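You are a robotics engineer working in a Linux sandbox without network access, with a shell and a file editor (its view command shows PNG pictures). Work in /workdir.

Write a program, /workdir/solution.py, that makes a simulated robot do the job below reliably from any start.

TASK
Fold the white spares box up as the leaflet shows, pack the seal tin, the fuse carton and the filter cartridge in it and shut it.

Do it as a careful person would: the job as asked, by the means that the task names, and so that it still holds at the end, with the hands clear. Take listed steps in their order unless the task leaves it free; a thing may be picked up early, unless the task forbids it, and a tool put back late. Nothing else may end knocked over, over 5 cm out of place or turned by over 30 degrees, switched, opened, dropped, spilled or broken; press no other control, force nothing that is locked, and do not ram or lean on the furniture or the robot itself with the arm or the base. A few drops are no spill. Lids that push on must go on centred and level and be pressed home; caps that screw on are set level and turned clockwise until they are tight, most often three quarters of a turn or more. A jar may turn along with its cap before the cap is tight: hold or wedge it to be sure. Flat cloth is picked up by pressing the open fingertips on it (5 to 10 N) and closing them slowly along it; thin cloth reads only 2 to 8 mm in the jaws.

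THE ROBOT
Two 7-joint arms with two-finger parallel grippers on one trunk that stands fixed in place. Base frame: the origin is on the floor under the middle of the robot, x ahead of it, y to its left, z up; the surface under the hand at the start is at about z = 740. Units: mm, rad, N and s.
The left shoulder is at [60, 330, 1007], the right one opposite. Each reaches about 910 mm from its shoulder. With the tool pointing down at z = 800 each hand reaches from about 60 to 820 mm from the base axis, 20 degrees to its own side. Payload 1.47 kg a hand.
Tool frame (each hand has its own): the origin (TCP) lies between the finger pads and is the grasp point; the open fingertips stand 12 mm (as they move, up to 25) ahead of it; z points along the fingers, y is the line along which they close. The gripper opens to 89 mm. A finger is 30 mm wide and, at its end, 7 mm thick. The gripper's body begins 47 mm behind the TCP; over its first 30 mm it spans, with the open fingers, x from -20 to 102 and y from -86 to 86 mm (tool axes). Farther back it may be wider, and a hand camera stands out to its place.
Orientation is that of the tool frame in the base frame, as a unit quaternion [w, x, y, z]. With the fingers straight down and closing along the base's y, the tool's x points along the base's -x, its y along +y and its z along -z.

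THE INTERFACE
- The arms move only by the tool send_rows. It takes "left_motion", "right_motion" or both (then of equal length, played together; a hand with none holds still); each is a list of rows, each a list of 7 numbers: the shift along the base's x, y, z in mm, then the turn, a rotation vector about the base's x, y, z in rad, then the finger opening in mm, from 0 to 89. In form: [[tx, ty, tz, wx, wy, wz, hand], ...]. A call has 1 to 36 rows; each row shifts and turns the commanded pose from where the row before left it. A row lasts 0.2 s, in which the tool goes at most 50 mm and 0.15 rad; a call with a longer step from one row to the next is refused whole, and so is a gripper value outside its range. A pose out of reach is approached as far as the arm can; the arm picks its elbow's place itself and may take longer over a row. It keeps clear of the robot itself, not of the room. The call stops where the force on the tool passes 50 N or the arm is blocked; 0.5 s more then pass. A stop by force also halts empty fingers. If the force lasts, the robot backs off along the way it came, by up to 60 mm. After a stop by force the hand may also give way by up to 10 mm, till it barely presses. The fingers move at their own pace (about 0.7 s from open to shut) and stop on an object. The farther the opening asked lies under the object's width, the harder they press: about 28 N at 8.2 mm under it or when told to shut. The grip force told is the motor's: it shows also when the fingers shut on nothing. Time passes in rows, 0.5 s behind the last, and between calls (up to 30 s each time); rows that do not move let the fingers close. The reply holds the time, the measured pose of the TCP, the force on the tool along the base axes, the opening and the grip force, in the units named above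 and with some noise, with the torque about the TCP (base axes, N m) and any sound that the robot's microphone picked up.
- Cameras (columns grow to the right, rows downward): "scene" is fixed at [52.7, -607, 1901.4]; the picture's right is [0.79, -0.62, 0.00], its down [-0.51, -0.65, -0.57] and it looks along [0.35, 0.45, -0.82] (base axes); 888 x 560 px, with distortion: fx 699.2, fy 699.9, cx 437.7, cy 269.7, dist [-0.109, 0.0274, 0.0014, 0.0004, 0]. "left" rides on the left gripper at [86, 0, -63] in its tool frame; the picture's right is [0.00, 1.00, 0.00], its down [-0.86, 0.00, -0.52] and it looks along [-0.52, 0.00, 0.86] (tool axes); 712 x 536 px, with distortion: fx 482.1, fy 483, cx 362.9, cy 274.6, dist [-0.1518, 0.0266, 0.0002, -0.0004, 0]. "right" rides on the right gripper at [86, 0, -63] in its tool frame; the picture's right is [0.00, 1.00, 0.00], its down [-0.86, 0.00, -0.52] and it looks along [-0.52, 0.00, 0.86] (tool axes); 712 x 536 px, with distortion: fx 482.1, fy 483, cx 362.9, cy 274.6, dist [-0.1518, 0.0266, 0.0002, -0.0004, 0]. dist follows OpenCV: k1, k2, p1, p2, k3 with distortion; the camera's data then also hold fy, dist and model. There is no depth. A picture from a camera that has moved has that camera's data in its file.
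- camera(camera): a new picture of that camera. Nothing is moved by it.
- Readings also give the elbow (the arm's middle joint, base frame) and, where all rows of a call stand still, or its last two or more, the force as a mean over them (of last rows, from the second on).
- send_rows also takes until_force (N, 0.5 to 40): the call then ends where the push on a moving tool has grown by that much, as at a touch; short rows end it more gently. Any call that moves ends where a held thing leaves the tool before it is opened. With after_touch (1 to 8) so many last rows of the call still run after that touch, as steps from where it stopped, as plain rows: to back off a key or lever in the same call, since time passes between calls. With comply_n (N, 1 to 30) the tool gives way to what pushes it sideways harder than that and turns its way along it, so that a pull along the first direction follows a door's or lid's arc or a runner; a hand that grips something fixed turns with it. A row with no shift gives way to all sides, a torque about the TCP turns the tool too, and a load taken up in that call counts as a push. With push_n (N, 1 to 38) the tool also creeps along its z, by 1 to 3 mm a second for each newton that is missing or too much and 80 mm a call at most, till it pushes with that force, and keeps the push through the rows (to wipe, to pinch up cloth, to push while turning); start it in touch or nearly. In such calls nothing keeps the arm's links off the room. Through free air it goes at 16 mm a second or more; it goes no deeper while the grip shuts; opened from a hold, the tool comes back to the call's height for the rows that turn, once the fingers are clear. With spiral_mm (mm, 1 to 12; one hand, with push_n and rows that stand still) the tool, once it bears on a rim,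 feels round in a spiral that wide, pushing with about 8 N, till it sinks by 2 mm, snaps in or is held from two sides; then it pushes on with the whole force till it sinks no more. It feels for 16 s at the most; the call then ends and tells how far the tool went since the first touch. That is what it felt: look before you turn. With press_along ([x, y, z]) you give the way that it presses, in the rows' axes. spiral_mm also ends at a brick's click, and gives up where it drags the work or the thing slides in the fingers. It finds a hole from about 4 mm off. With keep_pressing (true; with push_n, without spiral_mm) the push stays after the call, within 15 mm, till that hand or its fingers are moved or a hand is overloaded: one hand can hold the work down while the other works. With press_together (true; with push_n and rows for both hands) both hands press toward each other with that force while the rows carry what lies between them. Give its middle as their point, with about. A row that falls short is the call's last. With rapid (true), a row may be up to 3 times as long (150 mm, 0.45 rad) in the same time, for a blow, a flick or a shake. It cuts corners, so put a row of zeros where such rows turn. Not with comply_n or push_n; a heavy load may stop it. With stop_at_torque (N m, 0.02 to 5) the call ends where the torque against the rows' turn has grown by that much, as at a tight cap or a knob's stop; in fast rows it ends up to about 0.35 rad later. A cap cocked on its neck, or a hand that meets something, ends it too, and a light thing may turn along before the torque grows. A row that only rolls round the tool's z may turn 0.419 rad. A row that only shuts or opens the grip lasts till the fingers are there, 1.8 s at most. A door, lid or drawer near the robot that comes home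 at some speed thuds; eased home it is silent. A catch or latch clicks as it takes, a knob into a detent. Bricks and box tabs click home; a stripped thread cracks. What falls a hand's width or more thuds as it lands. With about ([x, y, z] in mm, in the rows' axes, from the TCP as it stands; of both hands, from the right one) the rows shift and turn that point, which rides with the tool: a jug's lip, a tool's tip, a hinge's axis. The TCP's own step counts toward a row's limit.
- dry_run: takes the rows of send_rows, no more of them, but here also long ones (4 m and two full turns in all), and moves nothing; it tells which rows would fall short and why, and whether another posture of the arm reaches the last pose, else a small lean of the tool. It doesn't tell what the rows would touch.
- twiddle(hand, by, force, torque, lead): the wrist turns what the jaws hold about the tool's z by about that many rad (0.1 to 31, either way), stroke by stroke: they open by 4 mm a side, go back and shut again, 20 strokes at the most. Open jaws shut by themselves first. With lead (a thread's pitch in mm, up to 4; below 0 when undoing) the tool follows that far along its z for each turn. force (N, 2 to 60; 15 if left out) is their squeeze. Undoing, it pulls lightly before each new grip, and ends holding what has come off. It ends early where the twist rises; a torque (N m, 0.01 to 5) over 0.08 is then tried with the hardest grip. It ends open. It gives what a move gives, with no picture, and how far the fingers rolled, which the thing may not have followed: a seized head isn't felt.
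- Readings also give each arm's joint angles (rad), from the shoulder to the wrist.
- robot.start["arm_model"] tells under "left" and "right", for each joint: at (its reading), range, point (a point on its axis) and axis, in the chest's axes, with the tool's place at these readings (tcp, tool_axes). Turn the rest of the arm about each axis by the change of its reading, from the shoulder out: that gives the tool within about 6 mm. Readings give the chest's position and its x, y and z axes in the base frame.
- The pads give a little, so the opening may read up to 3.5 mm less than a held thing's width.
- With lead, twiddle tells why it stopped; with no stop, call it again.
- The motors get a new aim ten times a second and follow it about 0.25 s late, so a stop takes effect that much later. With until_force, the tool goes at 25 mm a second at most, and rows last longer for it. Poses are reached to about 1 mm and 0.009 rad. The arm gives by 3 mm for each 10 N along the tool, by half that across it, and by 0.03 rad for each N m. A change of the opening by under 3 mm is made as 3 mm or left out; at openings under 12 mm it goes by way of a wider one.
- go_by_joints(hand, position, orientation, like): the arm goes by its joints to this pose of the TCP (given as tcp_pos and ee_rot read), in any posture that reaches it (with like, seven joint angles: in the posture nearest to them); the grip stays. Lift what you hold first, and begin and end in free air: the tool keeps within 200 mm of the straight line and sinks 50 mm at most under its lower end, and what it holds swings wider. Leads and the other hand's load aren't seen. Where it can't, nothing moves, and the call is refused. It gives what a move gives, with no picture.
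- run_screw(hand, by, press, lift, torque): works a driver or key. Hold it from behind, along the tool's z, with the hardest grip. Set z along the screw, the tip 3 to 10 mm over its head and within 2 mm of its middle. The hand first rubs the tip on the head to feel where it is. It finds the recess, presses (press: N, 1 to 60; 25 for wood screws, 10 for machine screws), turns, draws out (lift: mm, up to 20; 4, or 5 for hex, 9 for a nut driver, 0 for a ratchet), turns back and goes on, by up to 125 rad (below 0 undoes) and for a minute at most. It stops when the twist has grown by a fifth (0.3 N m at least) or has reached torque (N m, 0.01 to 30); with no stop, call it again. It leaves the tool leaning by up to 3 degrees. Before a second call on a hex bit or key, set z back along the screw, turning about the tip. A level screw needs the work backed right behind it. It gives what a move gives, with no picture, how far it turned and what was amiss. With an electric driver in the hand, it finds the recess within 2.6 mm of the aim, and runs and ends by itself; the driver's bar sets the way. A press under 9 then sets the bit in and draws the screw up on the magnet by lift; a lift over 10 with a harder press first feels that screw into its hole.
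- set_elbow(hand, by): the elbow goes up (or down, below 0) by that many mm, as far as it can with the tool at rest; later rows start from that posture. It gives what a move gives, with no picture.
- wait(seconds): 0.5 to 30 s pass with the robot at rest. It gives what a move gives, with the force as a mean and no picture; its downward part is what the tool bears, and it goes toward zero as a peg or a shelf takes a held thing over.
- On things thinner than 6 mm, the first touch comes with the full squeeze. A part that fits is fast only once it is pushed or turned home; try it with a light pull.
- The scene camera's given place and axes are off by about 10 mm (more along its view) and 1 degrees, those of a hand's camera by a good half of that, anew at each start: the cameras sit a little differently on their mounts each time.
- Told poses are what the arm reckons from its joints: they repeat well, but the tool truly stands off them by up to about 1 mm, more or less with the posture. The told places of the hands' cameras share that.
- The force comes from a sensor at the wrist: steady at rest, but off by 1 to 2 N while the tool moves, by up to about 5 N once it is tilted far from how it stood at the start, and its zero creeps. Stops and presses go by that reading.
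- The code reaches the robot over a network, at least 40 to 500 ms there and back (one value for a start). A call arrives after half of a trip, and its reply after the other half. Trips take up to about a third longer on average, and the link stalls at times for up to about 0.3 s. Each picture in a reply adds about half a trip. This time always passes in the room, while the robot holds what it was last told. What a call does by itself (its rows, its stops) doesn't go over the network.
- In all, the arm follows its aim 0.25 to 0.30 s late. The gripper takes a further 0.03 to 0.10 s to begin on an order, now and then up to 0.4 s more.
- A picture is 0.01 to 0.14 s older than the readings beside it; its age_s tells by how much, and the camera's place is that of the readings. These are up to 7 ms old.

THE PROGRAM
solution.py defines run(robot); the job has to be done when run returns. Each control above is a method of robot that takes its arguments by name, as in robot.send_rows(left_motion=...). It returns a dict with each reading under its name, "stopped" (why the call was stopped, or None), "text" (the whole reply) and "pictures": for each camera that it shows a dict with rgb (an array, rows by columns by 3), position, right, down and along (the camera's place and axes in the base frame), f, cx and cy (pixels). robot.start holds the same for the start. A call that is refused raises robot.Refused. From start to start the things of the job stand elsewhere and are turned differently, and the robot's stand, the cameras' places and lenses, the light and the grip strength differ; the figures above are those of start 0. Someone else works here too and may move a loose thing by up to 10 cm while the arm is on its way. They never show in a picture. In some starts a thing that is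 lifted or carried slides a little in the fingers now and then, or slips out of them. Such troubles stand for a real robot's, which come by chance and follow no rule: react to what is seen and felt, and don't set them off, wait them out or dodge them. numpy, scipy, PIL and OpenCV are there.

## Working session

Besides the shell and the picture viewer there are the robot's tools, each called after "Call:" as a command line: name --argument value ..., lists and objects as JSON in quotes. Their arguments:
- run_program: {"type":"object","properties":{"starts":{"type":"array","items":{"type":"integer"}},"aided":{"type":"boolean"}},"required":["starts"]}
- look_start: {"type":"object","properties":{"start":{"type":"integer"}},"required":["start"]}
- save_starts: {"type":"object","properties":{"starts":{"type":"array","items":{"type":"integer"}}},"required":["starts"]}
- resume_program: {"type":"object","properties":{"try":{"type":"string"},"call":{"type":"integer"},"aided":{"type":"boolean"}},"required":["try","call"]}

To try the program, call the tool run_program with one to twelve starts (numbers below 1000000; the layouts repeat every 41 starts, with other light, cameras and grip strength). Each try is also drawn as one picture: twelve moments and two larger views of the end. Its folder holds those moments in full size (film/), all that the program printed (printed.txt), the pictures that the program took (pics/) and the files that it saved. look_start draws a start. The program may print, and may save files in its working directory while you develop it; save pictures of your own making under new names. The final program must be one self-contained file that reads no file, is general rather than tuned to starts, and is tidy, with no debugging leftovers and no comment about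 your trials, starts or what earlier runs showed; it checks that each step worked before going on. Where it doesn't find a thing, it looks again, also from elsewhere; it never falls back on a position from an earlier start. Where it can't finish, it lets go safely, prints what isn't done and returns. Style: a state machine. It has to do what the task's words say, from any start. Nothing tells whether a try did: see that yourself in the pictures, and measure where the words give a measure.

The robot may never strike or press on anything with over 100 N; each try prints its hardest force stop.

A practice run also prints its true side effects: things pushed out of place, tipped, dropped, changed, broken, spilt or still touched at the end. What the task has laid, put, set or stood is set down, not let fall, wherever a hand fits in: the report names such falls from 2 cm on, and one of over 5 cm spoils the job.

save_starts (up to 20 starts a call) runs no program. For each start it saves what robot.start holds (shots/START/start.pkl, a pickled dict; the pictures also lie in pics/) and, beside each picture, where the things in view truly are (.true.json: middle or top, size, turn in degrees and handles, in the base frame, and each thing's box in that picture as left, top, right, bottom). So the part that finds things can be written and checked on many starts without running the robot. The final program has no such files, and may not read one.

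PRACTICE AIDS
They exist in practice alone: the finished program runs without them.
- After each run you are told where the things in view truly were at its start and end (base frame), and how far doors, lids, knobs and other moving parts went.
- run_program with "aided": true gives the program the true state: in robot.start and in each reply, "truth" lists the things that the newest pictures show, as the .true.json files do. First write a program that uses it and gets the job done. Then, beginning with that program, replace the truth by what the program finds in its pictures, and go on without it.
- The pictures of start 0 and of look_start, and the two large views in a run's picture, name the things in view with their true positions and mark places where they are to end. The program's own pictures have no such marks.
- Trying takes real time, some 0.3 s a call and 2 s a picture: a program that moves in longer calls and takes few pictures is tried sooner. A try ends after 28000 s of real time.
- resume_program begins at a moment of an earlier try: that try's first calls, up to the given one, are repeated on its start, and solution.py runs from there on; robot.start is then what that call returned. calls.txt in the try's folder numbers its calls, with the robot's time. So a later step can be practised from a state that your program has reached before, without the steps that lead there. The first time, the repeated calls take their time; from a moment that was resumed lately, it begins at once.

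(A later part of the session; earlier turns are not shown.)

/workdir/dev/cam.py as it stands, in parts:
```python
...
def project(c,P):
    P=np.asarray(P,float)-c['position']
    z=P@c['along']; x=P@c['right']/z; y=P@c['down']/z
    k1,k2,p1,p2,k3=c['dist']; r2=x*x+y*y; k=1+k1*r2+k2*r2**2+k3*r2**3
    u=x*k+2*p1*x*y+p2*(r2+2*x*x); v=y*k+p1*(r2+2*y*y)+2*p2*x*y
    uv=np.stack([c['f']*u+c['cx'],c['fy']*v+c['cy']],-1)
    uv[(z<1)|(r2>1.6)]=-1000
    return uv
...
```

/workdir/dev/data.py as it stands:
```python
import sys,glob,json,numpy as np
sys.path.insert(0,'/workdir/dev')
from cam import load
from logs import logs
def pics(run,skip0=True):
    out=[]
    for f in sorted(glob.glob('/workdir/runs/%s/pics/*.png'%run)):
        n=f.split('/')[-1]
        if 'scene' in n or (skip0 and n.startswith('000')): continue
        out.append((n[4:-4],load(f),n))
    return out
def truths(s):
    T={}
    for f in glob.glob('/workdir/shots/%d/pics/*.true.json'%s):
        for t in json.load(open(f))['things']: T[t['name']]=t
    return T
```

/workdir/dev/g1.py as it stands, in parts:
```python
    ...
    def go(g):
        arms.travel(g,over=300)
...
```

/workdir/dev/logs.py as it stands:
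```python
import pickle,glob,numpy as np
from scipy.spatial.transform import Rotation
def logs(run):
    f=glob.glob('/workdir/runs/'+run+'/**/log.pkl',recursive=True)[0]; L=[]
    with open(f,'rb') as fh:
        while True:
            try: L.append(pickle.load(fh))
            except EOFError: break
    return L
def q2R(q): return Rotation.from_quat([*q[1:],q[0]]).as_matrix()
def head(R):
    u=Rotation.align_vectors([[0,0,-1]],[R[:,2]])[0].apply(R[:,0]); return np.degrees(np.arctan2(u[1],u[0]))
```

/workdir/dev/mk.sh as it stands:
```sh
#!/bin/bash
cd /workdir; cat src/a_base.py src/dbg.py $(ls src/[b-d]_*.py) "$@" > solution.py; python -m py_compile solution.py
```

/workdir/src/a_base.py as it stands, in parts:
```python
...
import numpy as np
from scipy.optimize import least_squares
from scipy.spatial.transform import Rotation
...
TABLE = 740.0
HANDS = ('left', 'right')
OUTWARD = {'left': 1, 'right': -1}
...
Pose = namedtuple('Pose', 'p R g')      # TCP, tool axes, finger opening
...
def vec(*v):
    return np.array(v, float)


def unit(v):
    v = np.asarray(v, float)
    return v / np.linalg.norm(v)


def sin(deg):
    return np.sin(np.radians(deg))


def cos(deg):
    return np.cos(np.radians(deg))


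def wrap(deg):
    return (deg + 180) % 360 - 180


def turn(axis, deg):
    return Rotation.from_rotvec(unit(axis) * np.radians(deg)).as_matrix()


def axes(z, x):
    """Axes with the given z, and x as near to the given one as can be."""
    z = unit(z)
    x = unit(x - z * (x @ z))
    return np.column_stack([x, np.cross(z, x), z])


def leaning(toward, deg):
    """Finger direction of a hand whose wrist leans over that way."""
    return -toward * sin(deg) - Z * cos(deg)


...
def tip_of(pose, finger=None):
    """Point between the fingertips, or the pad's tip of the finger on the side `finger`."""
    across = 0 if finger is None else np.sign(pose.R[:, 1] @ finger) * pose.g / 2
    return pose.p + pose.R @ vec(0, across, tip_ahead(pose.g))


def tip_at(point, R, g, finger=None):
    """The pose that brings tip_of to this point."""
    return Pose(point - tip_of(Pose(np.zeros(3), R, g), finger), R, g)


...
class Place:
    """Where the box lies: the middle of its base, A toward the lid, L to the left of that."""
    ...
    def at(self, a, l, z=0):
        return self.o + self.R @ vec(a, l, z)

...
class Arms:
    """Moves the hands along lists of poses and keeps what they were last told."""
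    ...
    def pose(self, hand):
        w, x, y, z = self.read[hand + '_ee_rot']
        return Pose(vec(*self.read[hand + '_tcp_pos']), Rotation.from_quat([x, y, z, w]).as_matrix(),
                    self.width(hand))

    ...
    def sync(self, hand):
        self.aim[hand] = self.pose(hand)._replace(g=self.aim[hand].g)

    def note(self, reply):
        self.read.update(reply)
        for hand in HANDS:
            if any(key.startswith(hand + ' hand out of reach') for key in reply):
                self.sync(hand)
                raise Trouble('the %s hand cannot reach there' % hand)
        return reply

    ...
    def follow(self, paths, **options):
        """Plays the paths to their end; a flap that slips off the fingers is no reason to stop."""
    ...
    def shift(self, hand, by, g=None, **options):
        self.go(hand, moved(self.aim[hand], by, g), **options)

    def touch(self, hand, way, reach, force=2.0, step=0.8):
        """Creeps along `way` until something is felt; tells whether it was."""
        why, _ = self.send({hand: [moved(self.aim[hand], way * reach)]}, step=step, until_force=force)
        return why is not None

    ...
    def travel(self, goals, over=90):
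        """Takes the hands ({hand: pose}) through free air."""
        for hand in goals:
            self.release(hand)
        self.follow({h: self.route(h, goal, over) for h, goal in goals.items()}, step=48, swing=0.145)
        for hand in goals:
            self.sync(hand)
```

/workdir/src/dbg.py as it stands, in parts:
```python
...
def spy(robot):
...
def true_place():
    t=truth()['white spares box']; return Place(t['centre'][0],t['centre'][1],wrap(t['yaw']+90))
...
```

```bash
cd /workdir; cat > src/b_see.py <<'E'


# ---------------------------------------------------------------- seeing

CARD = 3.0
WOOD_TINT = vec(0.085, 0, -0.185)       # log colour of the table top, against its green

# One half of the blank's outline, piece by piece, as (a, l) from the middle of the base.
HALF_OUTLINE = {
    'front': [(-171.5, 0), (-171.5, 26), (-174.5, 28), (-174.5, 60), (-171.5, 62), (-171.5, 75), (-124.5, 78)],
    'sides': [(-121, 84), (-121, 119), (-103, 129), (-65, 129), (-63, 131), (63, 131), (65, 129), (103, 129),
              (121, 119), (121, 84)],
    'lid': [(124, 83), (129.5, 91), (139.5, 99), (152.5, 108), (168, 118.5), (214, 118.5), (230, 77), (239.5, 75),
            (240, 71), (279, 60), (279, 0)],
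}
FLAT = tuple(HALF_OUTLINE)


def outline(parts, pitch=5):
    """Points along the outline of these parts, and the outward normals there."""
    points, normals = [], []
    for part in parts:
        corners = np.pad(np.array(HALF_OUTLINE[part], float), ((0, 0), (0, 1)))
        for p, q in zip(corners, corners[1:]):
            length, way = np.linalg.norm(q - p), unit(q - p)
            for s in np.arange(4, length - 3.9, pitch):
                for mirror in (vec(1, 1, 1), vec(1, -1, 1)):
                    points.append((p + way * s) * mirror + Z * CARD)
                    normals.append(np.cross(Z, way) * mirror)
    return np.array(points), np.array(normals)


def tint(rgb):
    """Log of each colour against the green, which light and shade leave alone."""
    level = np.log(rgb + 20)
    return level - level[..., 1:2]


def warmth(rgb):
    """About 0 on the white card and 1 on the wood."""
    t = tint(rgb)
    return (t[..., 0] - t[..., 2]) / (WOOD_TINT[0] - WOOD_TINT[2])


class Lens:
    """What has been learnt about a hand's camera: how it sits on its mount, and its colour cast."""

    def __init__(self):
        self.fix, self.gain = np.zeros(6), None


class View:
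    """A picture of a hand's camera."""

    def __init__(self, picture, lens):
        self.lens = lens
        self.K = np.array([[picture['f'], 0, picture['cx']], [0, picture['fy'], picture['cy']], [0, 0, 1]], float)
        self.dist = vec(*picture['dist'])
        self.told = vec(*picture['position']), axes(picture['along'], vec(*picture['right']))
        rgb = np.asarray(picture['rgb'], np.float32)[..., :3] + 20
        if lens.gain is None:
            upper = cv2.blur(rgb, (5, 5))[:len(rgb) * 2 // 3].reshape(-1, 3) - 20
            warm = warmth(upper)
            low, high = np.percentile(warm, [60, 85])
            lens.gain = np.exp(WOOD_TINT - np.median(tint(upper[(warm >= low) & (warm <= high)]), axis=0))
        self.rgb = np.maximum(rgb * lens.gain - 20, 0).astype(np.float32)

    def camera(self, fix=None):
        fix = self.lens.fix if fix is None else fix
        p, R = self.told
        return p + R @ fix[:3], R @ Rotation.from_rotvec(fix[3:]).as_matrix()

    def sights(self, points):
        """The ways to these points, in the camera's axes."""
        p, R = self.camera()
        local = (points - p) @ R
        return local / np.maximum(local[..., 2:], 1e-3)

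    def colours(self, points):
        """Colours at a grid of points; not a number where the picture ends."""
        x, y, _ = np.moveaxis(np.clip(self.sights(points), -2, 2), -1, 0)
        k1, k2, p1, p2, k3 = self.dist
        r2 = x * x + y * y
        radial = 1 + r2 * (k1 + r2 * (k2 + r2 * k3))
        u = self.K[0, 0] * (x * radial + 2 * p1 * x * y + p2 * (r2 + 2 * x * x)) + self.K[0, 2]
        v = self.K[1, 1] * (y * radial + 2 * p2 * x * y + p1 * (r2 + 2 * y * y)) + self.K[1, 2]
        u[r2 > 1.7] = -9
        u, v = (w.reshape(len(w), -1).astype(np.float32) for w in (u, v))
        return cv2.remap(self.rgb, u, v, cv2.INTER_LINEAR, borderValue=(np.nan,) * 3).reshape(points.shape)

    def edges(self, box, parts, reach):
        """Points of the outline whose edge shows within `reach`, their normals, and the sights to that edge."""
        points, normals = outline(parts)
        steps = np.arange(-reach - 3, reach + 3.1, 0.5)
        across = normals[:, None, None] * steps[:, None, None]
        along = np.cross(Z, normals)[:, None, None] * np.arange(-2, 3)[:, None]
        rgb = self.colours(box.o + (points[:, None, None] + across + along) @ box.R.T).mean(axis=2)
        warm, blue = warmth(rgb), rgb[..., 2]
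        drop = np.nan_to_num(-gaussian_filter1d(blue, 1.5, axis=1, order=1, radius=4)[:, 6:-6] / blue[:, :-12].clip(1))
        inside = (warm[:, :-12] < 0.4) & (blue[:, :-12] > 0.4 * np.median(self.rgb[::8, ::8, 2]))
        best = np.argmax(drop * (inside & (warm[:, 12:] > 0.55)), axis=1)
        found = np.flatnonzero((best > 0) & (best < drop.shape[1] - 1))
        before, peak, after = (drop[found, best[found] + i] for i in (-1, 0, 1))
        offset = steps[6:][best[found]] + 0.5 * np.clip((before - after) / (2 * (before - 2 * peak + after) - 1e-9), -1, 1)
        points, normals = points[found], normals[found]
        return points, normals, self.sights(box.o + (points + normals * offset[:, None]) @ box.R.T)


def grid(middle, half, pitch):
    """A square of level points; rows run along x and columns along y."""
    steps = np.arange(-half, half + 1e-6, pitch)
    return middle + X * steps[:, None, None] + Y * steps[None, :, None]


def match_blank(views, parts, middle, half, turns):
    """The place where white inside the outline and wood outside it fit best, to some 5 mm."""
    pitch, margin = 4, 300
    ground = grid(middle + Z * CARD, half + margin, pitch)
    wood = sum(np.nan_to_num(warmth(view.colours(ground)).clip(0, 1) - 0.5) for view in views).astype(np.float32)
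    points, normals = outline(parts)
    best = -np.inf, None
    for deg in turns:
        stamp = np.zeros((2 * margin // pitch + 1,) * 2, np.float32)
        for depth in (-12, -8, -4, 4, 8, 12):
            cells = np.rint(((points + normals * depth) @ turn(Z, deg).T + margin) / pitch).astype(int)
            np.add.at(stamp, (cells[:, 0], cells[:, 1]), np.sign(depth))
        _, score, _, (col, row) = cv2.minMaxLoc(cv2.matchTemplate(wood, stamp, cv2.TM_CCORR))
        if score > best[0]:
            best = score, Place(middle[0] - half + row * pitch, middle[1] - half + col * pitch, deg)
    return best[1]


def fit_blank(views, parts, box, reach=10, lenses=()):
    """Fits the place (and the mounts of `lenses`) to the edges; gives it, and how many points agree in each view."""
    def misfits(x):
        place = Place(*x[:3])
        fixes = {id(lens): x[3 + 6 * i:9 + 6 * i] for i, lens in enumerate(lenses)}
        for view, (points, normals, sights) in zip(views, edges):
            p, R = view.camera(fixes.get(id(view.lens)))
            rays = sights @ R.T
            hits = p + rays * (TABLE + CARD - p[2]) / rays[:, 2:]
            yield np.sum((place.local(hits) - points) * normals, axis=1)

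    x = np.concatenate([[*box.o[:2], box.deg], *(lens.fix for lens in lenses)])
    prior = np.concatenate([x[:3], np.zeros(len(x) - 3)])
    spread = np.concatenate([[30, 30, 10], *([3, 3, 4, 0.007, 0.007, 0.007] for _ in lenses)])
    for reach in (reach, reach / 2 + 1, 3):
        edges = [view.edges(Place(*x[:3]), parts, reach) for view in views]
        x = least_squares(lambda x: np.concatenate([*misfits(x), (x - prior) / spread]), x, x_scale=spread,
                          loss='soft_l1', f_scale=0.7).x
        for i, lens in enumerate(lenses):
            lens.fix = x[3 + 6 * i:9 + 6 * i]
    fit_blank.dbg = edges, list(misfits(x))
    return Place(*x[:3]), [int(np.sum(abs(m) < 1.2)) for m in misfits(x)]
E
sed -i 's/^from scipy.optimize import least_squares/from scipy.ndimage import gaussian_filter1d\nfrom scipy.optimize import least_squares/' src/a_base.py
cat >> dev/data.py <<'E'
def true_box(s):
    T=truths(s); b=T['white spares box']; y=np.radians(b['yaw']+90); c=np.array(b['centre'][:2])
    M={'front wall':(-92.2,0),'left side':(0,107),'right side':(0,-107),'back wall':(92,0),'wall top':(-121.3,0),'inner wall':(-149.6,0),'left front ear':(-92,107),'right front ear':(-92,-107),'left back ear':(92,107),'right back ear':(92,-107),'lid':(179.2,0),'right lid wing':(182,-96),'left lid wing':(182,96),'':(0,0)}
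    A=[];B=[]
    for k,v in M.items():
        n=('white spares box '+k).strip()
        if n in T: A.append(v); B.append(T[n]['centre'][:2])
    A=np.array(A,float);B=np.array(B,float); a=A-A.mean(0); b=B-B.mean(0)
    th=np.arctan2((a[:,0]*b[:,1]-a[:,1]*b[:,0]).sum(),(a*b).sum()); R=np.array([[np.cos(th),-np.sin(th)],[np.sin(th),np.cos(th)]])
    o=B.mean(0)-R@A.mean(0)
    return o[0],o[1],np.degrees(th)
E
cat > dev/v1.py <<'E'
import sys,time; sys.path.insert(0,'/workdir/dev')
from data import *
exec(open('/workdir/src/a_base.py').read()+open('/workdir/src/b_see.py').read())
res={}
for s in range(11):
    t0=time.time()
    L={h:Lens() for h in HANDS}
    V=[View(c,L[h]) for h,c,n in pics('045_start%d'%s)]
    b0=match_blank(V,FLAT,vec(540,60,TABLE),300,range(-180,180,4)); t1=time.time()
    b,n=fit_blank(V,FLAT,b0,14,list(L.values()))
    b,n=fit_blank(V,FLAT,b,5,list(L.values()))
    E,M=fit_blank.dbg
    for (P,N,_),m in zip(E,M):
        for p,q in zip(P,m): res.setdefault((round(p[0],1),round(abs(p[1]),1)),[]).append(q)
    t=np.array(true_box(s))
    f=lambda b:np.round([b.o[0]-t[0],b.o[1]-t[1],wrap(b.deg-t[2])],2).tolist()
    single=[f(fit_blank([v],FLAT,b,5)[0])[:2] for v in V]
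    print(s,f(b0),f(b),n,'rms %.2f'%np.sqrt(np.median(np.concatenate(M)**2)),[np.round(l.fix*[1,1,1,57,57,57],1).tolist() for l in L.values()],'%.1f %.1f'%(t1-t0,time.time()-t1))
print(' '.join('%s:%.1f'%(k,np.median(v)) for k,v in res.items()))
E
python dev/v1.py
```

```text
0 [-0.7, 1.63, -1.89] [0.31, -0.41, 0.32] [178, 34, 177, 189, 184, 185] rms 0.50 [[-4.6, -8.8, 2.1, -0.8, 0.3, -0.5], [3.1, -5.2, -0.7, -0.3, -0.2, -0.2]] 0.5 0.7
1 [0.51, 1.47, -1.86] [1.29, 0.03, 0.0] [156, 47, 164, 179, 193, 171] rms 0.48 [[3.2, -8.4, 4.2, -0.6, 0.4, 0.5], [-2.2, -3.4, 0.9, 0.5, -0.3, -0.4]] 0.4 0.6
2 [2.19, 1.02, 0.75] [-1.03, -0.67, 0.29] [220, 57, 167, 199, 158, 210] rms 0.47 [[5.0, -4.4, 10.4, -0.3, -0.2, -0.1], [0.8, -2.8, 7.4, -0.6, -0.1, -0.6]] 0.4 0.9
3 [1.05, 6.63, 1.19] [-1.46, -0.33, 0.16] [192, 54, 151, 121, 146, 154] rms 0.57 [[3.2, -2.0, 0.8, -0.7, 0.6, -0.2], [-0.2, 2.5, 5.6, 0.8, 0.7, 0.2]] 0.5 0.8
4 [1.54, -0.35, 2.06] [0.34, -0.88, -0.28] [170, 103, 184, 215, 187, 199] rms 0.57 [[-2.2, -0.7, 6.1, -0.1, 0.3, 0.2], [4.0, 4.1, 3.6, 0.4, -0.1, 0.5]] 0.5 1.1
5 [0.62, 1.11, -0.3] [-0.7, 0.33, -0.28] [177, 119, 173, 180, 195, 175] rms 0.62 [[1.8, -4.8, 6.6, -0.3, 0.1, 0.0], [5.1, 2.6, -5.2, 0.5, 0.2, 0.5]] 0.7 1.1
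6 [0.21, -0.82, -1.34] [-1.27, -0.87, -0.03] [172, 121, 164, 223, 168, 177] rms 0.43 [[-2.1, 2.8, 20.2, -0.8, -0.4, 0.2], [-0.4, 3.2, 3.8, 0.5, -0.2, 0.1]] 0.6 0.9
7 [3.2, -1.23, 1.01] [0.79, 0.18, 0.23] [156, 27, 180, 169, 158, 169] rms 0.42 [[-1.1, -4.7, 7.9, -1.2, 0.3, -0.5], [-2.8, -2.2, -0.4, -0.2, 0.7, 0.3]] 0.5 0.9
8 [0.27, -0.33, -0.22] [-1.16, -1.18, -0.09] [214, 74, 146, 209, 171, 179] rms 0.47 [[-1.6, -5.9, 12.1, -0.3, -0.0, -0.1], [-4.7, -3.6, 18.5, 0.3, -0.4, 0.1]] 0.5 0.9
9 [-0.91, 5.18, -1.55] [-0.77, 1.6, 0.12] [149, 205, 200, 168, 107, 162] rms 0.42 [[2.8, 3.9, -2.2, 0.1, 0.3, 0.4], [-2.9, -12.3, 12.4, -1.1, -0.6, -0.2]] 0.5 1.0
10 [-0.55, -3.96, -0.13] [-0.22, -1.51, 0.23] [224, 54, 218, 193, 160, 214] rms 0.60 [[4.1, -8.1, -0.4, -0.2, -0.5, 0.3], [2.3, 4.2, 5.0, -0.4, -0.6, -0.1]] 0.6 1.0
(np.float64(-171.5), np.float64(4.0)):0.1 (np.float64(-171.5), np.float64(9.0)):0.0 (np.float64(-171.5), np.float64(14.0)):0.1 (np.float64(-171.5), np.float64(19.0)):-0.0 (np.float64(-174.5), np.float64(32.0)):-0.0 (np.float64(-174.5), np.float64(37.0)):-0.0 (np.float64(-174.5), np.float64(42.0)):0.0 (np.float64(-174.5), np.float64(47.0)):0.0 (np.float64(-174.5), np.float64(52.0)):0.0 (np.float64(-171.5), np.float64(66.0)):0.0 (np.float64(-171.5), np.float64(71.0)):-0.0 (np.float64(-167.5), np.float64(75.3)):-0.0 (np.float64(-162.5), np.float64(75.6)):0.0 (np.float64(-157.5), np.float64(75.9)):0.1 (np.float64(-152.5), np.float64(76.2)):0.0 (np.float64(-147.5), np.float64(76.5)):-0.0 (np.float64(-142.6), np.float64(76.8)):-0.1 (np.float64(-137.6), np.float64(77.2)):-0.2 (np.float64(-132.6), np.float64(77.5)):-0.2 (np.float64(-121.0), np.float64(88.0)):0.6 (np.float64(-121.0), np.float64(93.0)):0.7 (np.float64(-121.0), np.float64(98.0)):0.6 (np.float64(-121.0), np.float64(103.0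)):0.7 (np.float64(-121.0), np.float64(108.0)):0.6 (np.float64(-121.0), np.float64(113.0)):0.6 (np.float64(-117.5), np.float64(120.9)):0.4 (np.float64(-113.1), np.float64(123.4)):0.2 (np.float64(-108.8), np.float64(125.8)):-0.0 (np.float64(-99.0), np.float64(129.0)):0.1 (np.float64(-94.0), np.float64(129.0)):0.2 (np.float64(-89.0), np.float64(129.0)):0.2 (np.float64(-84.0), np.float64(129.0)):0.2 (np.float64(-79.0), np.float64(129.0)):0.2 (np.float64(-74.0), np.float64(129.0)):0.2 (np.float64(-69.0), np.float64(129.0)):0.1 (np.float64(-59.0), np.float64(131.0)):-0.0 (np.float64(-54.0), np.float64(131.0)):-0.0 (np.float64(-49.0), np.float64(131.0)):0.0 (np.float64(-44.0), np.float64(131.0)):0.0 (np.float64(-39.0), np.float64(131.0)):0.1 (np.float64(-34.0), np.float64(131.0)):0.1 (np.float64(-29.0), np.float64(131.0)):0.1 (np.float64(-24.0), np.float64(131.0)):0.0 (np.float64(-19.0), np.float64(131.0)):0.1 (np.float64(-14.0), np.float64(131.0)):0.1 (np.float64(-9.0), np.float64(131.0)):0.1 (np.float64(-4.0), np.float64(131.0)):0.0 (np.float64(1.0), np.float64(131.0)):0.0 (np.float64(6.0), np.float64(131.0)):-0.0 (np.float64(11.0), np.float64(131.0)):-0.0 (np.float64(16.0), np.float64(131.0)):-0.0 (np.float64(21.0), np.float64(131.0)):0.0 (np.float64(26.0), np.float64(131.0)):-0.0 (np.float64(31.0), np.float64(131.0)):0.0 (np.float64(36.0), np.float64(131.0)):-0.0 (np.float64(41.0), np.float64(131.0)):-0.0 (np.float64(46.0), np.float64(131.0)):-0.1 (np.float64(51.0), np.float64(131.0)):-0.1 (np.float64(56.0), np.float64(131.0)):-0.1 (np.float64(69.0), np.float64(129.0)):-0.1 (np.float64(74.0), np.float64(129.0)):0.0 (np.float64(79.0), np.float64(129.0)):0.1 (np.float64(84.0), np.float64(129.0)):0.0 (np.float64(89.0), np.float64(129.0)):0.1 (np.float64(94.0), np.float64(129.0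)):0.1 (np.float64(99.0), np.float64(129.0)):-0.0 (np.float64(106.5), np.float64(127.1)):-0.9 (np.float64(110.9), np.float64(124.6)):-0.7 (np.float64(115.2), np.float64(122.2)):-0.4 (np.float64(121.0), np.float64(115.0)):-0.8 (np.float64(121.0), np.float64(110.0)):-0.7 (np.float64(121.0), np.float64(105.0)):-0.6 (np.float64(121.0), np.float64(100.0)):-0.6 (np.float64(121.0), np.float64(95.0)):-0.6 (np.float64(121.0), np.float64(90.0)):-0.6 (np.float64(126.3), np.float64(86.3)):0.5 (np.float64(132.6), np.float64(93.5)):1.2 (np.float64(142.8), np.float64(101.3)):1.9 (np.float64(146.9), np.float64(104.1)):1.8 (np.float64(155.8), np.float64(110.2)):1.2 (np.float64(160.0), np.float64(113.0)):0.6 (np.float64(164.1), np.float64(115.9)):-0.0 (np.float64(172.0), np.float64(118.5)):0.0 (np.float64(177.0), np.float64(118.5)):0.0 (np.float64(182.0), np.float64(118.5)):0.0 (np.float64(187.0), np.float64(118.5)):0.0 (np.float64(192.0), np.float64(118.5)):0.0 (np.float64(197.0), np.float64(118.5)):0.1 (np.float64(202.0), np.float64(118.5)):0.1 (np.float64(207.0), np.float64(118.5)):0.0 (np.float64(215.4), np.float64(114.8)):0.5 (np.float64(217.2), np.float64(110.1)):0.5 (np.float64(219.0), np.float64(105.4)):0.6 (np.float64(220.8), np.float64(100.8)):0.7 (np.float64(222.6), np.float64(96.1)):0.7 (np.float64(224.4), np.float64(91.4)):0.7 (np.float64(226.2), np.float64(86.8)):0.6 (np.float64(228.0), np.float64(82.1)):0.7 (np.float64(233.9), np.float64(76.2)):1.0 (np.float64(243.8), np.float64(69.9)):-0.2 (np.float64(248.7), np.float64(68.6)):-0.2 (np.float64(253.5), np.float64(67.2)):-0.1 (np.float64(258.3), np.float64(65.8)):-0.1 (np.float64(263.1), np.float64(64.5)):-0.1 (np.float64(267.9), np.float64(63.1)):-0.1 (np.float64(272.7), np.float64(61.8)):-0.1 (np.float64(279.0), np.float64(56.0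)):0.6 (np.float64(279.0), np.float64(51.0)):0.6 (np.float64(279.0), np.float64(46.0)):0.6 (np.float64(279.0), np.float64(41.0)):0.6 (np.float64(279.0), np.float64(36.0)):0.6 (np.float64(279.0), np.float64(31.0)):0.7 (np.float64(279.0), np.float64(26.0)):0.7 (np.float64(279.0), np.float64(21.0)):0.7 (np.float64(279.0), np.float64(16.0)):0.7 (np.float64(279.0), np.float64(11.0)):0.6 (np.float64(279.0), np.float64(6.0)):0.7
```

```bash
cd /workdir; python - <<'E'
import re
s=open('src/b_see.py').read()
a=s.index("HALF_OUTLINE = {"); b=s.index("FLAT =")
s=s[:a]+'''HALF_OUTLINE = {
    'front': [(-171.5, 0), (-171.5, 26), (-174.5, 28), (-174.5, 60), (-171.5, 62), (-171.5, 75), (-124.5, 78)],
    'sides': [(-121.6, 84), (-121.6, 119), (-103, 129), (-65, 129), (-63, 131), (63, 131), (65, 129), (101.5, 129),
              (120.4, 119), (120.4, 84)],
    'lid': [(124, 84), (132, 94.5), (143, 103.7), (155, 111.2), (169, 118.5), (214.5, 118.5), (230.7, 77), (235, 75),
            (240, 71), (279.6, 59.7), (279.6, 0)],
}
'''+s[b:]
open('src/b_see.py','w').write(s)
E
cat > dev/v2.py <<'E'
import sys,time; sys.path.insert(0,'/workdir/dev')
from data import *
exec(open('/workdir/src/a_base.py').read()+open('/workdir/src/b_see.py').read())
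for s in range(11):
    L={h:Lens() for h in HANDS}
    P=pics('045_start%d'%s,False)
    V=[View(c,L[h]) for h,c,n in P[2:]+P[:2]]
    t=np.array(true_box(s))
    b,n=fit_blank(V,FLAT,Place(*t),14,list(L.values()))
    b,n=fit_blank(V,FLAT,b,5,list(L.values()))
    E,M=fit_blank.dbg
    out=[]
    for mode in ('plain','f','ownpose','ownpose+f'):
        def r(x):
            pl=Place(*x[:3]); o=[]
            for k,(v,(p,nn,si)) in enumerate(zip(V,E)):
                i=0 if v.lens is L['left'] else 1
                c,R=v.camera(x[3+6*i:9+6*i]); si=si.copy()
                if 'f' in mode: si[:,:2]*=1+x[15+i]
                if 'own' in mode: c=c+x[17+3*k:20+3*k]
                ra=si@R.T; h=c+ra*(743-c[2])/ra[:,2:]
                o.append(((pl.local(h)-p)*nn).sum(1))
            return np.concatenate(o+[x[15:17]*10,x[17:]/0.5])
        x=np.concatenate([[*b.o[:2],b.deg],L['left'].fix,L['right'].fix,np.zeros(2+3*len(V))])
        x=least_squares(r,x,loss='soft_l1',f_scale=0.7).x
        out.append('%s rms %.2f e=%s z=%.0f,%.0f f=%.3f,%.3f'%(mode,np.median(abs(r(x))),np.round(x[:3]-t,1).tolist(),x[5],x[11],x[15],x[16]) )
    print(s,' | '.join(out[k] for k in(0,1,3)))
E
python dev/v2.py
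```

```text
0 plain rms 0.52 e=[1.1, 0.1, 0.1] z=1,-2 f=0.000,0.000 | f rms 0.45 e=[1.0, 0.1, 0.2] z=-7,15 f=-0.019,0.038 | ownpose+f rms 0.16 e=[1.2, -0.0, -0.0] z=-6,0 f=-0.016,0.001
1 plain rms 0.50 e=[2.2, 0.2, -0.1] z=3,-1 f=0.000,0.000 | f rms 0.48 e=[2.1, 0.3, -0.0] z=-6,-3 f=-0.020,-0.004 | ownpose+f rms 0.16 e=[1.8, 0.2, 0.0] z=-4,3 f=-0.017,0.003
2 plain rms 0.58 e=[-0.1, -0.5, 0.1] z=10,6 f=0.000,0.000 | f rms 0.48 e=[-0.5, -0.2, 0.3] z=2,24 f=-0.019,0.041 | ownpose+f rms 0.15 e=[-0.2, -1.1, 0.0] z=5,9 f=-0.013,0.002
3 plain rms 0.61 e=[-0.8, -0.0, 0.0] z=-0,4 f=0.000,0.000 | f rms 0.59 e=[-1.2, 0.4, 0.2] z=-10,27 f=-0.021,0.053 | ownpose+f rms 0.17 e=[-1.0, -0.6, 0.0] z=2,1 f=0.005,-0.011
4 plain rms 0.41 e=[0.6, -0.9, -0.4] z=6,3 f=0.000,0.000 | f rms 0.41 e=[0.5, -0.8, -0.3] z=3,12 f=-0.007,0.020 | ownpose+f rms 0.16 e=[0.3, -1.2, -0.2] z=-1,5 f=-0.015,0.005
5 plain rms 0.52 e=[-0.2, 0.4, -0.1] z=5,-6 f=0.000,0.000 | f rms 0.47 e=[-0.4, 0.4, -0.0] z=-6,-2 f=-0.026,0.010 | ownpose+f rms 0.15 e=[-0.6, 0.4, -0.0] z=-1,-3 f=-0.015,0.007
6 plain rms 0.64 e=[-0.3, -0.8, -0.1] z=20,3 f=0.000,0.000 | f rms 0.65 e=[-0.4, -0.6, -0.0] z=15,5 f=-0.012,0.005 | ownpose+f rms 0.14 e=[-0.5, -0.8, 0.1] z=15,5 f=-0.013,0.002
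7 plain rms 0.48 e=[1.4, 0.3, 0.2] z=7,-1 f=0.000,0.000 | f rms 0.50 e=[1.3, 0.3, 0.3] z=-4,-3 f=-0.025,-0.004 | ownpose+f rms 0.19 e=[1.4, 0.3, 0.0] z=-0,-3 f=-0.016,-0.008
8 plain rms 0.53 e=[-0.5, -0.7, 0.1] z=12,18 f=0.000,0.000 | f rms 0.54 e=[-0.6, -0.4, 0.2] z=1,30 f=-0.026,0.028 | ownpose+f rms 0.13 e=[-0.4, -1.0, 0.1] z=4,21 f=-0.018,0.003
9 plain rms 0.33 e=[0.4, 1.9, 0.4] z=-3,11 f=0.000,0.000 | f rms 0.35 e=[0.7, 2.1, 0.6] z=-10,16 f=-0.016,0.010 | ownpose+f rms 0.15 e=[0.1, 2.0, 0.3] z=-0,9 f=0.005,-0.009
10 plain rms 0.60 e=[0.4, -1.2, 0.0] z=-1,4 f=0.000,0.000 | f rms 0.51 e=[0.0, -1.0, 0.3] z=-12,20 f=-0.025,0.037 | ownpose+f rms 0.15 e=[0.3, -1.5, 0.1] z=-7,6 f=-0.015,0.003
```

```bash
cd /workdir; cat > dev/v3.py <<'E'
import sys,time; sys.path.insert(0,'/workdir/dev')
from data import *
exec(open('/workdir/src/a_base.py').read()+open('/workdir/src/b_see.py').read())
tiles=[]
for s in (0,3,4,5,6,9):
    L={h:Lens() for h in HANDS}
    V=[View(c,L[h]) for h,c,n in pics('045_start%d'%s)]
    b,n=fit_blank(V,FLAT,Place(*true_box(s)),14,list(L.values()))
    G=grid(vec(550,50,TABLE),650,2)[150:-130]
    C=np.array([v.colours(G) for v in V])
    w=warmth(C); t=tint(C)
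    woody=(w>0.6)&(w<1.6)&(abs(t[...,0]-WOOD_TINT[0])<0.07)&(C[...,1]>70)
    any_=woody.any(0)
    seen=(C[...,1]>70)
    first=np.zeros(G.shape)
    for c in C[::-1]:
        m=np.nan_to_num(c[...,1])>60; first[m]=c[m]
    im=np.hstack([first.clip(0,255)[::-1,::-1],np.repeat(any_[::-1,::-1,None],3,2)*255]).astype(np.uint8)
    tiles.append(im)
from PIL import Image
Image.fromarray(np.vstack([np.hstack(tiles[i:i+2]) for i in(0,2,4)])).resize((1950,835)).save('/workdir/tmp/a.png')
E
python dev/v3.py
```

```text
(no output)
```

View /workdir/tmp/a.png

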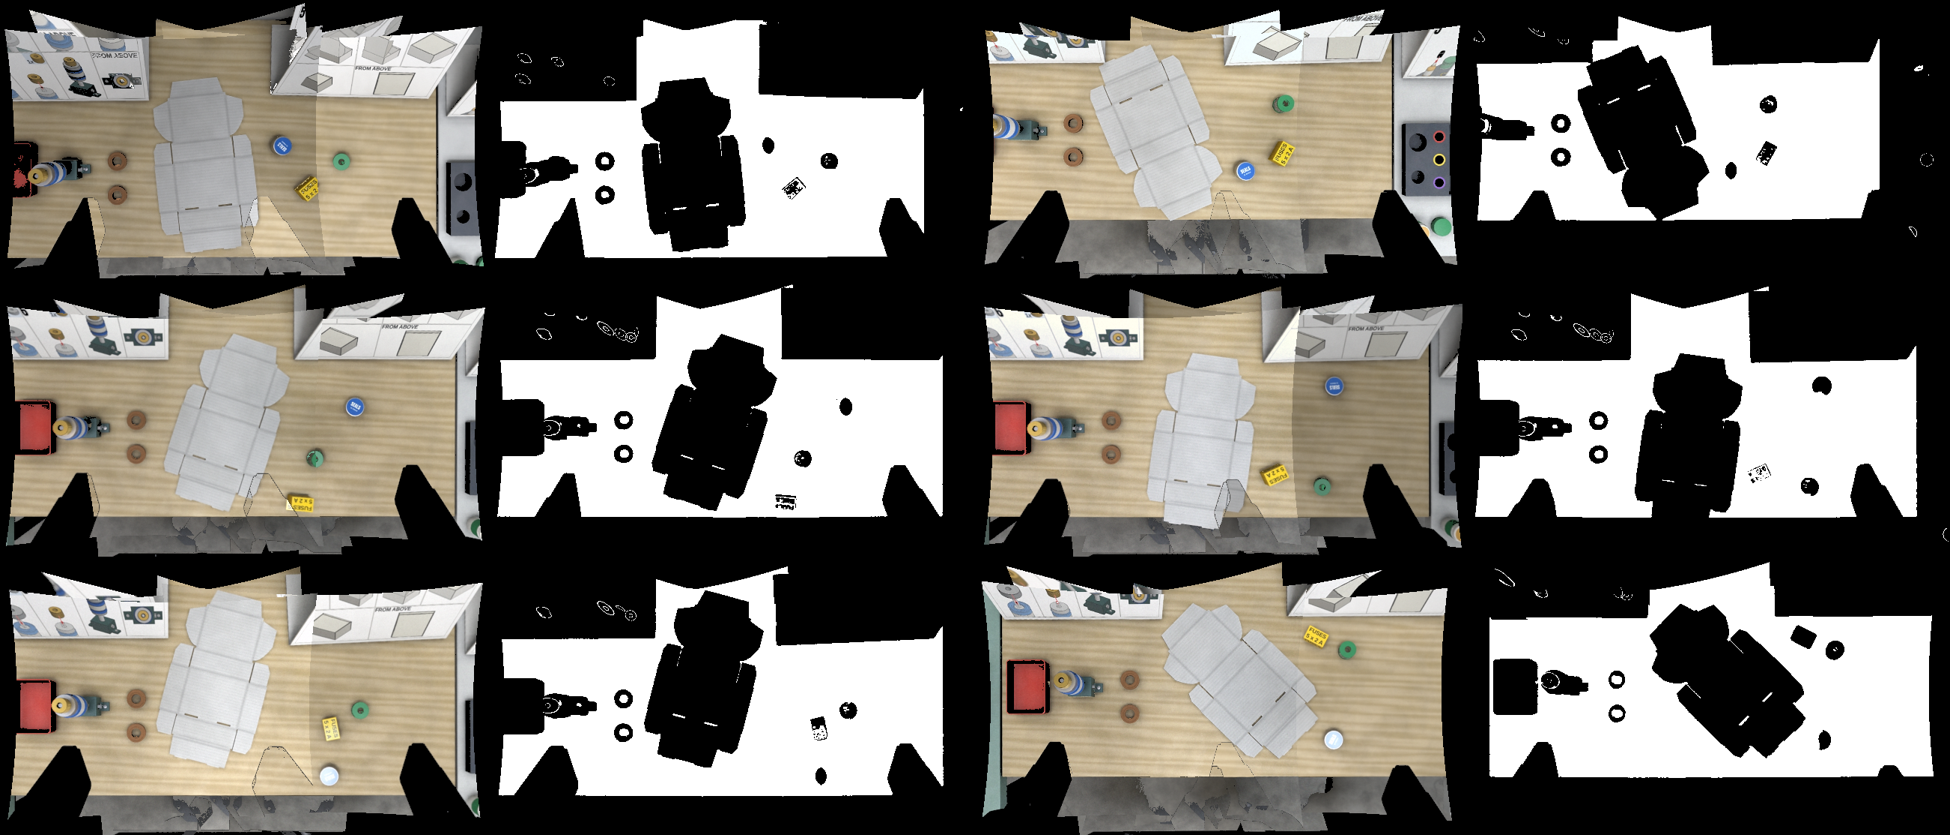

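```bash
cd /workdir; cat > dev/g2.py <<'E'

def view_pose(x, y, height, heading, tilt):
    side = turn(Z, heading) @ X
    R = axes(leaning(-side, 31 - tilt), side)
    return Pose(vec(x, y, TABLE + height) - R @ vec(86, 0, -63), R, 89)
def run(robot):
    robot=spy(robot); arms=Arms(robot)
    arms.follow({h:[Pose(vec(400,260*OUTWARD[h],1130),arms.aim[h].R,89)] for h in HANDS})
    for h in HANDS:
        p=view_pose(540,250 if h=='left' else -170,500,0,0); x,y,z,w=Rotation.from_matrix(p.R).as_quat()
        r=arms.note(robot.go_by_joints(hand=h,position=p.p.tolist(),orientation=[w,x,y,z],like=[0.2,-0.5,0,2.2,-0.1,0.9,0.3])); arms.sync(h)
        print(h,r['time_s'],r[h+'_joint angles'],r[h+'_elbow'],r['stopped'])
    robot.camera(camera='left'); robot.camera(camera='right')
    box=true_place(); hand='left'
    arms.travel({'right':view_pose(430,-420,460,0,10)},over=300)
    def on(b,z,a,g,cam): return tip_at(b.at(a,0,z),axes(-Z,b.A*cam),g)
    cam=np.sign(box.A[0])
    for a,g,f,sg in ((92,76,14,1),(0,76,14,-1)):
        box=true_place()
        arms.travel({hand:on(box,20,a,g,cam)},over=120)
        arms.go(hand,on(box,8,a,g,cam)); arms.touch(hand,-Z,8,force=3)
        for dx,dt in ((-20*sg,0),(0,-12*sg)):
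            rows=[[dx/8,0,0,0,0,np.radians(dt)/8,g]]*8
            r=arms.note(robot.send_rows(left_motion=[[0,0,0,0,0,0,g]]*3+rows,push_n=f,press_along=[0,0,-1]))
            print('a',a,dx,dt,r['left_wrist_force'],r['left_moment'],r['left_width'],r['time_s'],np.round(box.local(tip_of(arms.pose(hand))),1))
            robot.camera(camera='left'); b=true_place(); print('   box moved',np.round(b.at(a,0)-box.at(a,0),1),b.deg-box.deg)
        arms.sync(hand); arms.shift(hand,Z*60)
E
dev/mk.sh dev/g2.py
```

```text
(no output)
```

Call:
run_program --starts '[11,22]' --aided true

```text
start 11: the program ran to its end; ended at 45 s after 24 calls; force stops 0; side effects: none; picture: runs/046_start11/film.png
truly, at the start (base frame, mm): white spares box middle [446.0, 20.0, 741.0], turned -85.0 degrees; seal tin middle [605.0, -186.0, 750.0], turned -36.0 degrees; white spares box inside top [447.0, 20.0, 743.0], turned -85.0 degrees; fuse carton middle [450.0, -268.0, 750.0], turned -65.0 degrees; filter cartridge middle [529.0, -254.0, 750.0], turned 173.0 degrees; white spares box front wall middle [354.0, 12.0, 741.0], turned to -0.0 degrees (shut 90.0, open 0.0); white spares box wall top middle [325.0, 10.0, 741.0], turned to -0.0 degrees (shut 90.0, open 0.0); white spares box left front ear middle [344.0, 119.0, 741.0], turned to -0.0 degrees (shut 90.0, open 0.0); white spares box inner wall middle [297.0, 7.0, 741.0], turned to -0.0 degrees (shut 90.0, open 0.0); white spares box left side middle [437.0, 127.0, 741.0], turned to -0.0 degrees (shut 90.0, open 0.0); white spares box right front ear middle [363.0, -94.0, 741.0], turned to -0.0 degrees (shut 90.0, open 0.0); white spares box right side middle [455.0, -87.0, 741.0], turned to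 -0.0 degrees (shut 90.0, open 0.0); white spares box back wall middle [538.0, 28.0, 741.0], turned to -0.0 degrees (shut 90.0, open 0.0); white spares box left back ear middle [528.0, 135.0, 741.0], turned to 0.0 degrees (shut 90.0, open 0.0); white spares box right back ear middle [546.0, -79.0, 741.0], turned to 0.0 degrees (shut 90.0, open 0.0); grease tub middle [332.0, -620.0, 764.0], turned -90.0 degrees
truly, at the end (base frame, mm): white spares box middle [449.0, 15.0, 741.0], turned -84.0 degrees; seal tin middle [605.0, -186.0, 750.0], turned -36.0 degrees; white spares box inside top [451.0, 15.0, 743.0], turned -84.0 degrees; fuse carton middle [450.0, -268.0, 750.0], turned -65.0 degrees; filter cartridge middle [529.0, -254.0, 750.0], turned 173.0 degrees; white spares box back wall middle [541.0, 24.0, 742.0], turned to 0.0 degrees (shut 90.0, open 0.0); white spares box front wall middle [357.0, 6.0, 742.0], turned to 0.0 degrees (shut 90.0, open 0.0); white spares box left side middle [439.0, 121.0, 742.0], turned to 0.5 degrees (shut 90.0, open 0.0); white spares box right side middle [460.0, -92.0, 742.0], turned to 0.3 degrees (shut 90.0, open 0.0); white spares box wall top middle [329.0, 3.0, 742.0], turned to -0.0 degrees (shut 90.0, open 0.0); white spares box left back ear middle [530.0, 130.0, 742.0], turned to 0.4 degrees (shut 90.0, open 0.0); white spares box right back ear middle [551.0, -83.0, 742.0], turned to 0.4 degrees (shut 90.0, open 0.0); white spares box left front ear middle [347.0, 112.0, 742.0], turned to 0.0 degrees (shut 90.0, open 0.0); white spares box right front ear middle [368.0, -101.0, 742.0], turned to 0.0 degrees (shut 90.0, open 0.0); white spares box inner wall middle [300.0, 0.0, 742.0], turned to -0.0 degrees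 (shut 90.0, open 0.0); white spares box lid middle [628.0, 32.0, 742.0], turned to -0.0 degrees (shut 90.0, open 0.0)
truly, parts that move: white spares box front wall turns from 90 (shut) to 0 (open) degrees: -0 at the start, -0.1 to -0 on the way, 0 at the end; white spares box wall top turns from 90 (shut) to 0 (open) degrees: -0 at the start, -0 to -0 on the way, -0 at the end; white spares box left front ear turns from 90 (shut) to 0 (open) degrees: -0 at the start, -0 to -0 on the way, 0 at the end; white spares box inner wall turns from 90 (shut) to 0 (open) degrees: -0 at the start, -0 to -0 on the way, -0 at the end; white spares box left side turns from 90 (shut) to 0 (open) degrees: -0 at the start, -0 to 0.5 on the way, 0.5 at the end; white spares box right front ear turns from 90 (shut) to 0 (open) degrees: -0 at the start, -0 to -0 on the way, 0 at the end; white spares box right side turns from 90 (shut) to 0 (open) degrees: -0 at the start, -0 to 0.3 on the way, 0.3 at the end; white spares box back wall turns from 90 (shut) to 0 (open) degrees: -0 at the start, -0 to 0.1 on the way, 0 at the end
left 7.9 [0.185, -0.497, 0.035, 2.215, -0.12, 0.901, 0.264] [-33.0, 345.2, 1289.1] None
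right 11.4 [0.225, -0.414, 0.175, 2.138, -0.171, 0.918, 0.476] [-11.1, -337.1, 1296.0] None
a 92 -20 0 [5.2, 1.0, 12.4] [-0.04, 0.05, 0.01] 77.7 24.2 [78.6  1.3  2.1]
   box moved [-11.  -3.   0.] 0.0
a 92 0 -12 [2.8, -0.7, 13.1] [-0.16, 0.13, 0.25] 78.3 27.4 [76.2 -0.   1.3]
   box moved [-12.  -3.   0.] 0.0
   STOP 14 stopped in row 2 (left hand): the held thing left the tool; the commanded pose is now the 
a 0 20 0 [-4.4, 0.4, 12.4] [0.0, 0.04, -0.01] 78.3 39.3 [19.6 -4.2  0.4]
   box moved [15. -3.  0.] 1.0
a 0 0 12 [-0.6, 1.9, 12.5] [0.05, 0.02, -0.15] 79.2 42.5 [23.1 -3.2 -1.8]
   box moved [15. -3.  0.] 1.0
   STOP 23 stopped in row 2 (left hand): the held thing left the tool; the commanded pose is now the

start 22: the program ran to its end; ended at 43 s after 24 calls; force stops 0; side effects: none; picture: runs/046_start22/film.png
truly, at the start (base frame, mm): white spares box middle [522.0, 235.0, 741.0], turned -76.0 degrees; seal tin middle [445.0, 22.0, 750.0], turned 89.0 degrees; white spares box inside top [523.0, 235.0, 743.0], turned -76.0 degrees; fuse carton middle [370.0, 33.0, 750.0], turned -85.0 degrees; filter cartridge middle [557.0, 28.0, 750.0], turned -153.0 degrees; knurled piston nut middle [542.0, 613.0, 872.0], turned -90.0 degrees; follower plate middle [542.0, 613.0, 858.0], turned 90.0 degrees; new seal middle [542.0, 613.0, 847.0], turned 90.0 degrees; guide ring middle [542.0, 613.0, 834.0], turned 90.0 degrees; new seal middle [542.0, 613.0, 820.0], turned 90.0 degrees; worn seal middle [472.0, 488.0, 745.0], turned 90.0 degrees; white spares box right front ear middle [458.0, 109.0, 741.0], turned to -0.0 degrees (shut 90.0, open 0.0); white spares box left side middle [495.0, 339.0, 741.0], turned to -0.0 degrees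 (shut 90.0, open 0.0); worn seal middle [562.0, 488.0, 745.0], turned 90.0 degrees; white spares box left back ear middle [585.0, 361.0, 741.0], turned to 0.0 degrees (shut 90.0, open 0.0); white spares box left front ear middle [406.0, 316.0, 741.0], turned to -0.0 degrees (shut 90.0, open 0.0)
truly, at the end (base frame, mm): white spares box middle [526.0, 231.0, 741.0], turned -75.0 degrees; white spares box inside top [528.0, 232.0, 743.0], turned -75.0 degrees; white spares box back wall middle [615.0, 255.0, 742.0], turned to 0.0 degrees (shut 90.0, open 0.0); white spares box front wall middle [437.0, 208.0, 742.0], turned to 0.1 degrees (shut 90.0, open 0.0); white spares box left side middle [499.0, 335.0, 742.0], turned to 0.4 degrees (shut 90.0, open 0.0); white spares box right side middle [554.0, 128.0, 742.0], turned to 0.5 degrees (shut 90.0, open 0.0); white spares box wall top middle [409.0, 200.0, 742.0], turned to -0.0 degrees (shut 90.0, open 0.0); white spares box left back ear middle [587.0, 358.0, 742.0], turned to 0.7 degrees (shut 90.0, open 0.0); white spares box right back ear middle [642.0, 151.0, 742.0], turned to 0.6 degrees (shut 90.0, open 0.0); white spares box left front ear middle [409.0, 311.0, 742.0], turned to 0.0 degrees (shut 90.0, open 0.0); white spares box right front ear middle [464.0, 104.0, 742.0], turned to -0.0 degrees (shut 90.0, open 0.0); white spares box inner wall middle [381.0, 193.0, 742.0], turned to -0.0 degrees (shut 90.0, open 0.0); white spares box lid middle [699.0, 277.0, 742.0], turned to -0.0 degrees (shut 90.0, open 0.0); white spares box left lid wing middle [678.0, 371.0, 742.0], turned to 0.1 degrees (shut 90.0, open 0.0); white spares box right lid wing middle [727.0, 185.0, 742.0], turned to 0.1 degrees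 (shut 90.0, open 0.0); worn seal middle [562.0, 488.0, 745.0], turned 90.0 degrees
truly, parts that move: white spares box right front ear turns from 90 (shut) to 0 (open) degrees: -0 at the start, -0 to -0 on the way, -0 at the end; white spares box left side turns from 90 (shut) to 0 (open) degrees: -0 at the start, -0 to 0.4 on the way, 0.4 at the end; white spares box left back ear turns from 90 (shut) to 0 (open) degrees: 0 at the start, 0 to 0.7 on the way, 0.7 at the end; white spares box left front ear turns from 90 (shut) to 0 (open) degrees: -0 at the start, -0 to -0 on the way, 0 at the end; white spares box wall top turns from 90 (shut) to 0 (open) degrees: -0 at the start, -0 to -0 on the way, -0 at the end; white spares box front wall turns from 90 (shut) to 0 (open) degrees: -0 at the start, -0 to 0.1 on the way, 0.1 at the end; white spares box inner wall turns from 90 (shut) to 0 (open) degrees: -0 at the start, -0 to -0 on the way, -0 at the end; white spares box right side turns from 90 (shut) to 0 (open) degrees: -0 at the start, -0 to 0.5 on the way, 0.5 at the end
left 5.6 [0.185, -0.499, 0.037, 2.218, -0.129, 0.897, 0.276] [-32.8, 345.0, 1289.0] None
right 10.2 [0.206, -0.415, 0.188, 2.138, -0.161, 0.918, 0.463] [-11.9, -335.0, 1296.0] None
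a 92 -20 0 [5.4, 0.3, 13.1] [-0.1, 0.07, 0.06] 76.9 23.8 [80.6  2.7  2.5]
   box moved [-12.  -1.   0.] 0.0
a 92 0 -12 [0.7, -1.2, 13.6] [-0.08, 0.05, 0.26] 78.4 26.9 [77.5  2.4  1. ]
   box moved [-13.  -1.   0.] 0.0
   STOP 14 stopped in row 2 (left hand): the held thing left the tool; the commanded pose is now the 
a 0 20 0 [-4.5, 0.5, 11.1] [0.02, 0.16, 0.01] 78.4 38.1 [19.6 -5.5  0.5]
   box moved [17. -3.  0.] 1.0
a 0 0 12 [0.0, 1.4, 11.5] [0.07, 0.08, -0.14] 79.0 41.2 [22.9 -5.1 -2.2]
   box moved [17. -3.  0.] 1.0
   STOP 23 stopped in row 2 (left hand): the held thing left the tool; the commanded pose is now the
```

```bash
cd /workdir; cat > dev/v4.py <<'E'
import sys,time; sys.path.insert(0,'/workdir/dev')
from data import *
exec(open('/workdir/src/a_base.py').read()+open('/workdir/src/b_see.py').read())
rows=[]
for s in range(11):
    L={h:Lens() for h in HANDS}; T=truths(s)
    V=[View(c,L[h]) for h,c,n in pics('045_start%d'%s)]
    b,n=fit_blank(V,FLAT,Place(*true_box(s)),14,list(L.values()))
    row=[]
    for name in ('seal tin','fuse carton','filter cartridge'):
        line=''
        for v in V:
            C=v.colours(grid(vec(*T[name]['centre'][:2],760),45,1))
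            row.append(np.nan_to_num(C).clip(0,255))
            r=np.hypot(*np.mgrid[-45:46,-45:46]); c=C[(r>11)&(r<17)]
            if np.isfinite(c).all():
                t=np.median(tint(c),0); line+=' (%.2f %.2f %d)'%(t[0],t[2],np.median(c[:,1]))
        if s in(0,3,6,9): print(s,name[:4],line)
    rows.append(np.hstack(row))
from PIL import Image
Image.fromarray(np.vstack(rows).astype(np.uint8)).save('/workdir/tmp/a.png')
E
python dev/v4.py
```

```text
0 seal  (-0.56 0.54 91) (-0.41 0.49 126) (-0.60 0.55 99) (-0.49 0.51 105) (-0.48 0.52 106) (-0.53 0.54 102)
0 fuse  (0.05 -0.05 254) (0.12 -1.09 178) (0.11 -0.76 186) (0.09 -0.44 218) (0.13 -0.94 210)
0 filt  (-0.47 -0.23 165) (-0.70 -0.32 139)
3 seal  (-0.52 0.51 129) (-0.13 0.17 204) (-0.57 0.53 118) (-0.15 0.24 201) (-0.30 0.40 130) (-0.51 0.51 129)
3 fuse  (0.09 -1.00 209) (0.06 -0.50 217) (0.08 -0.95 199) (0.04 -0.82 223) (0.12 -0.91 175) (0.10 -0.98 201)
3 filt  (-0.69 -0.33 157) (-0.61 -0.30 151) (0.01 -0.03 36) (0.02 -0.03 48)
6 seal  (-0.07 0.06 243) (-0.55 0.50 133)
6 fuse  (0.04 -0.35 228) (0.08 -0.99 212)
6 filt  (-0.48 -0.24 161)
9 seal  (-0.09 0.08 235)
9 fuse  (0.14 -0.92 205) (0.01 -0.01 28)
9 filt  (-0.65 -0.32 149)
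```

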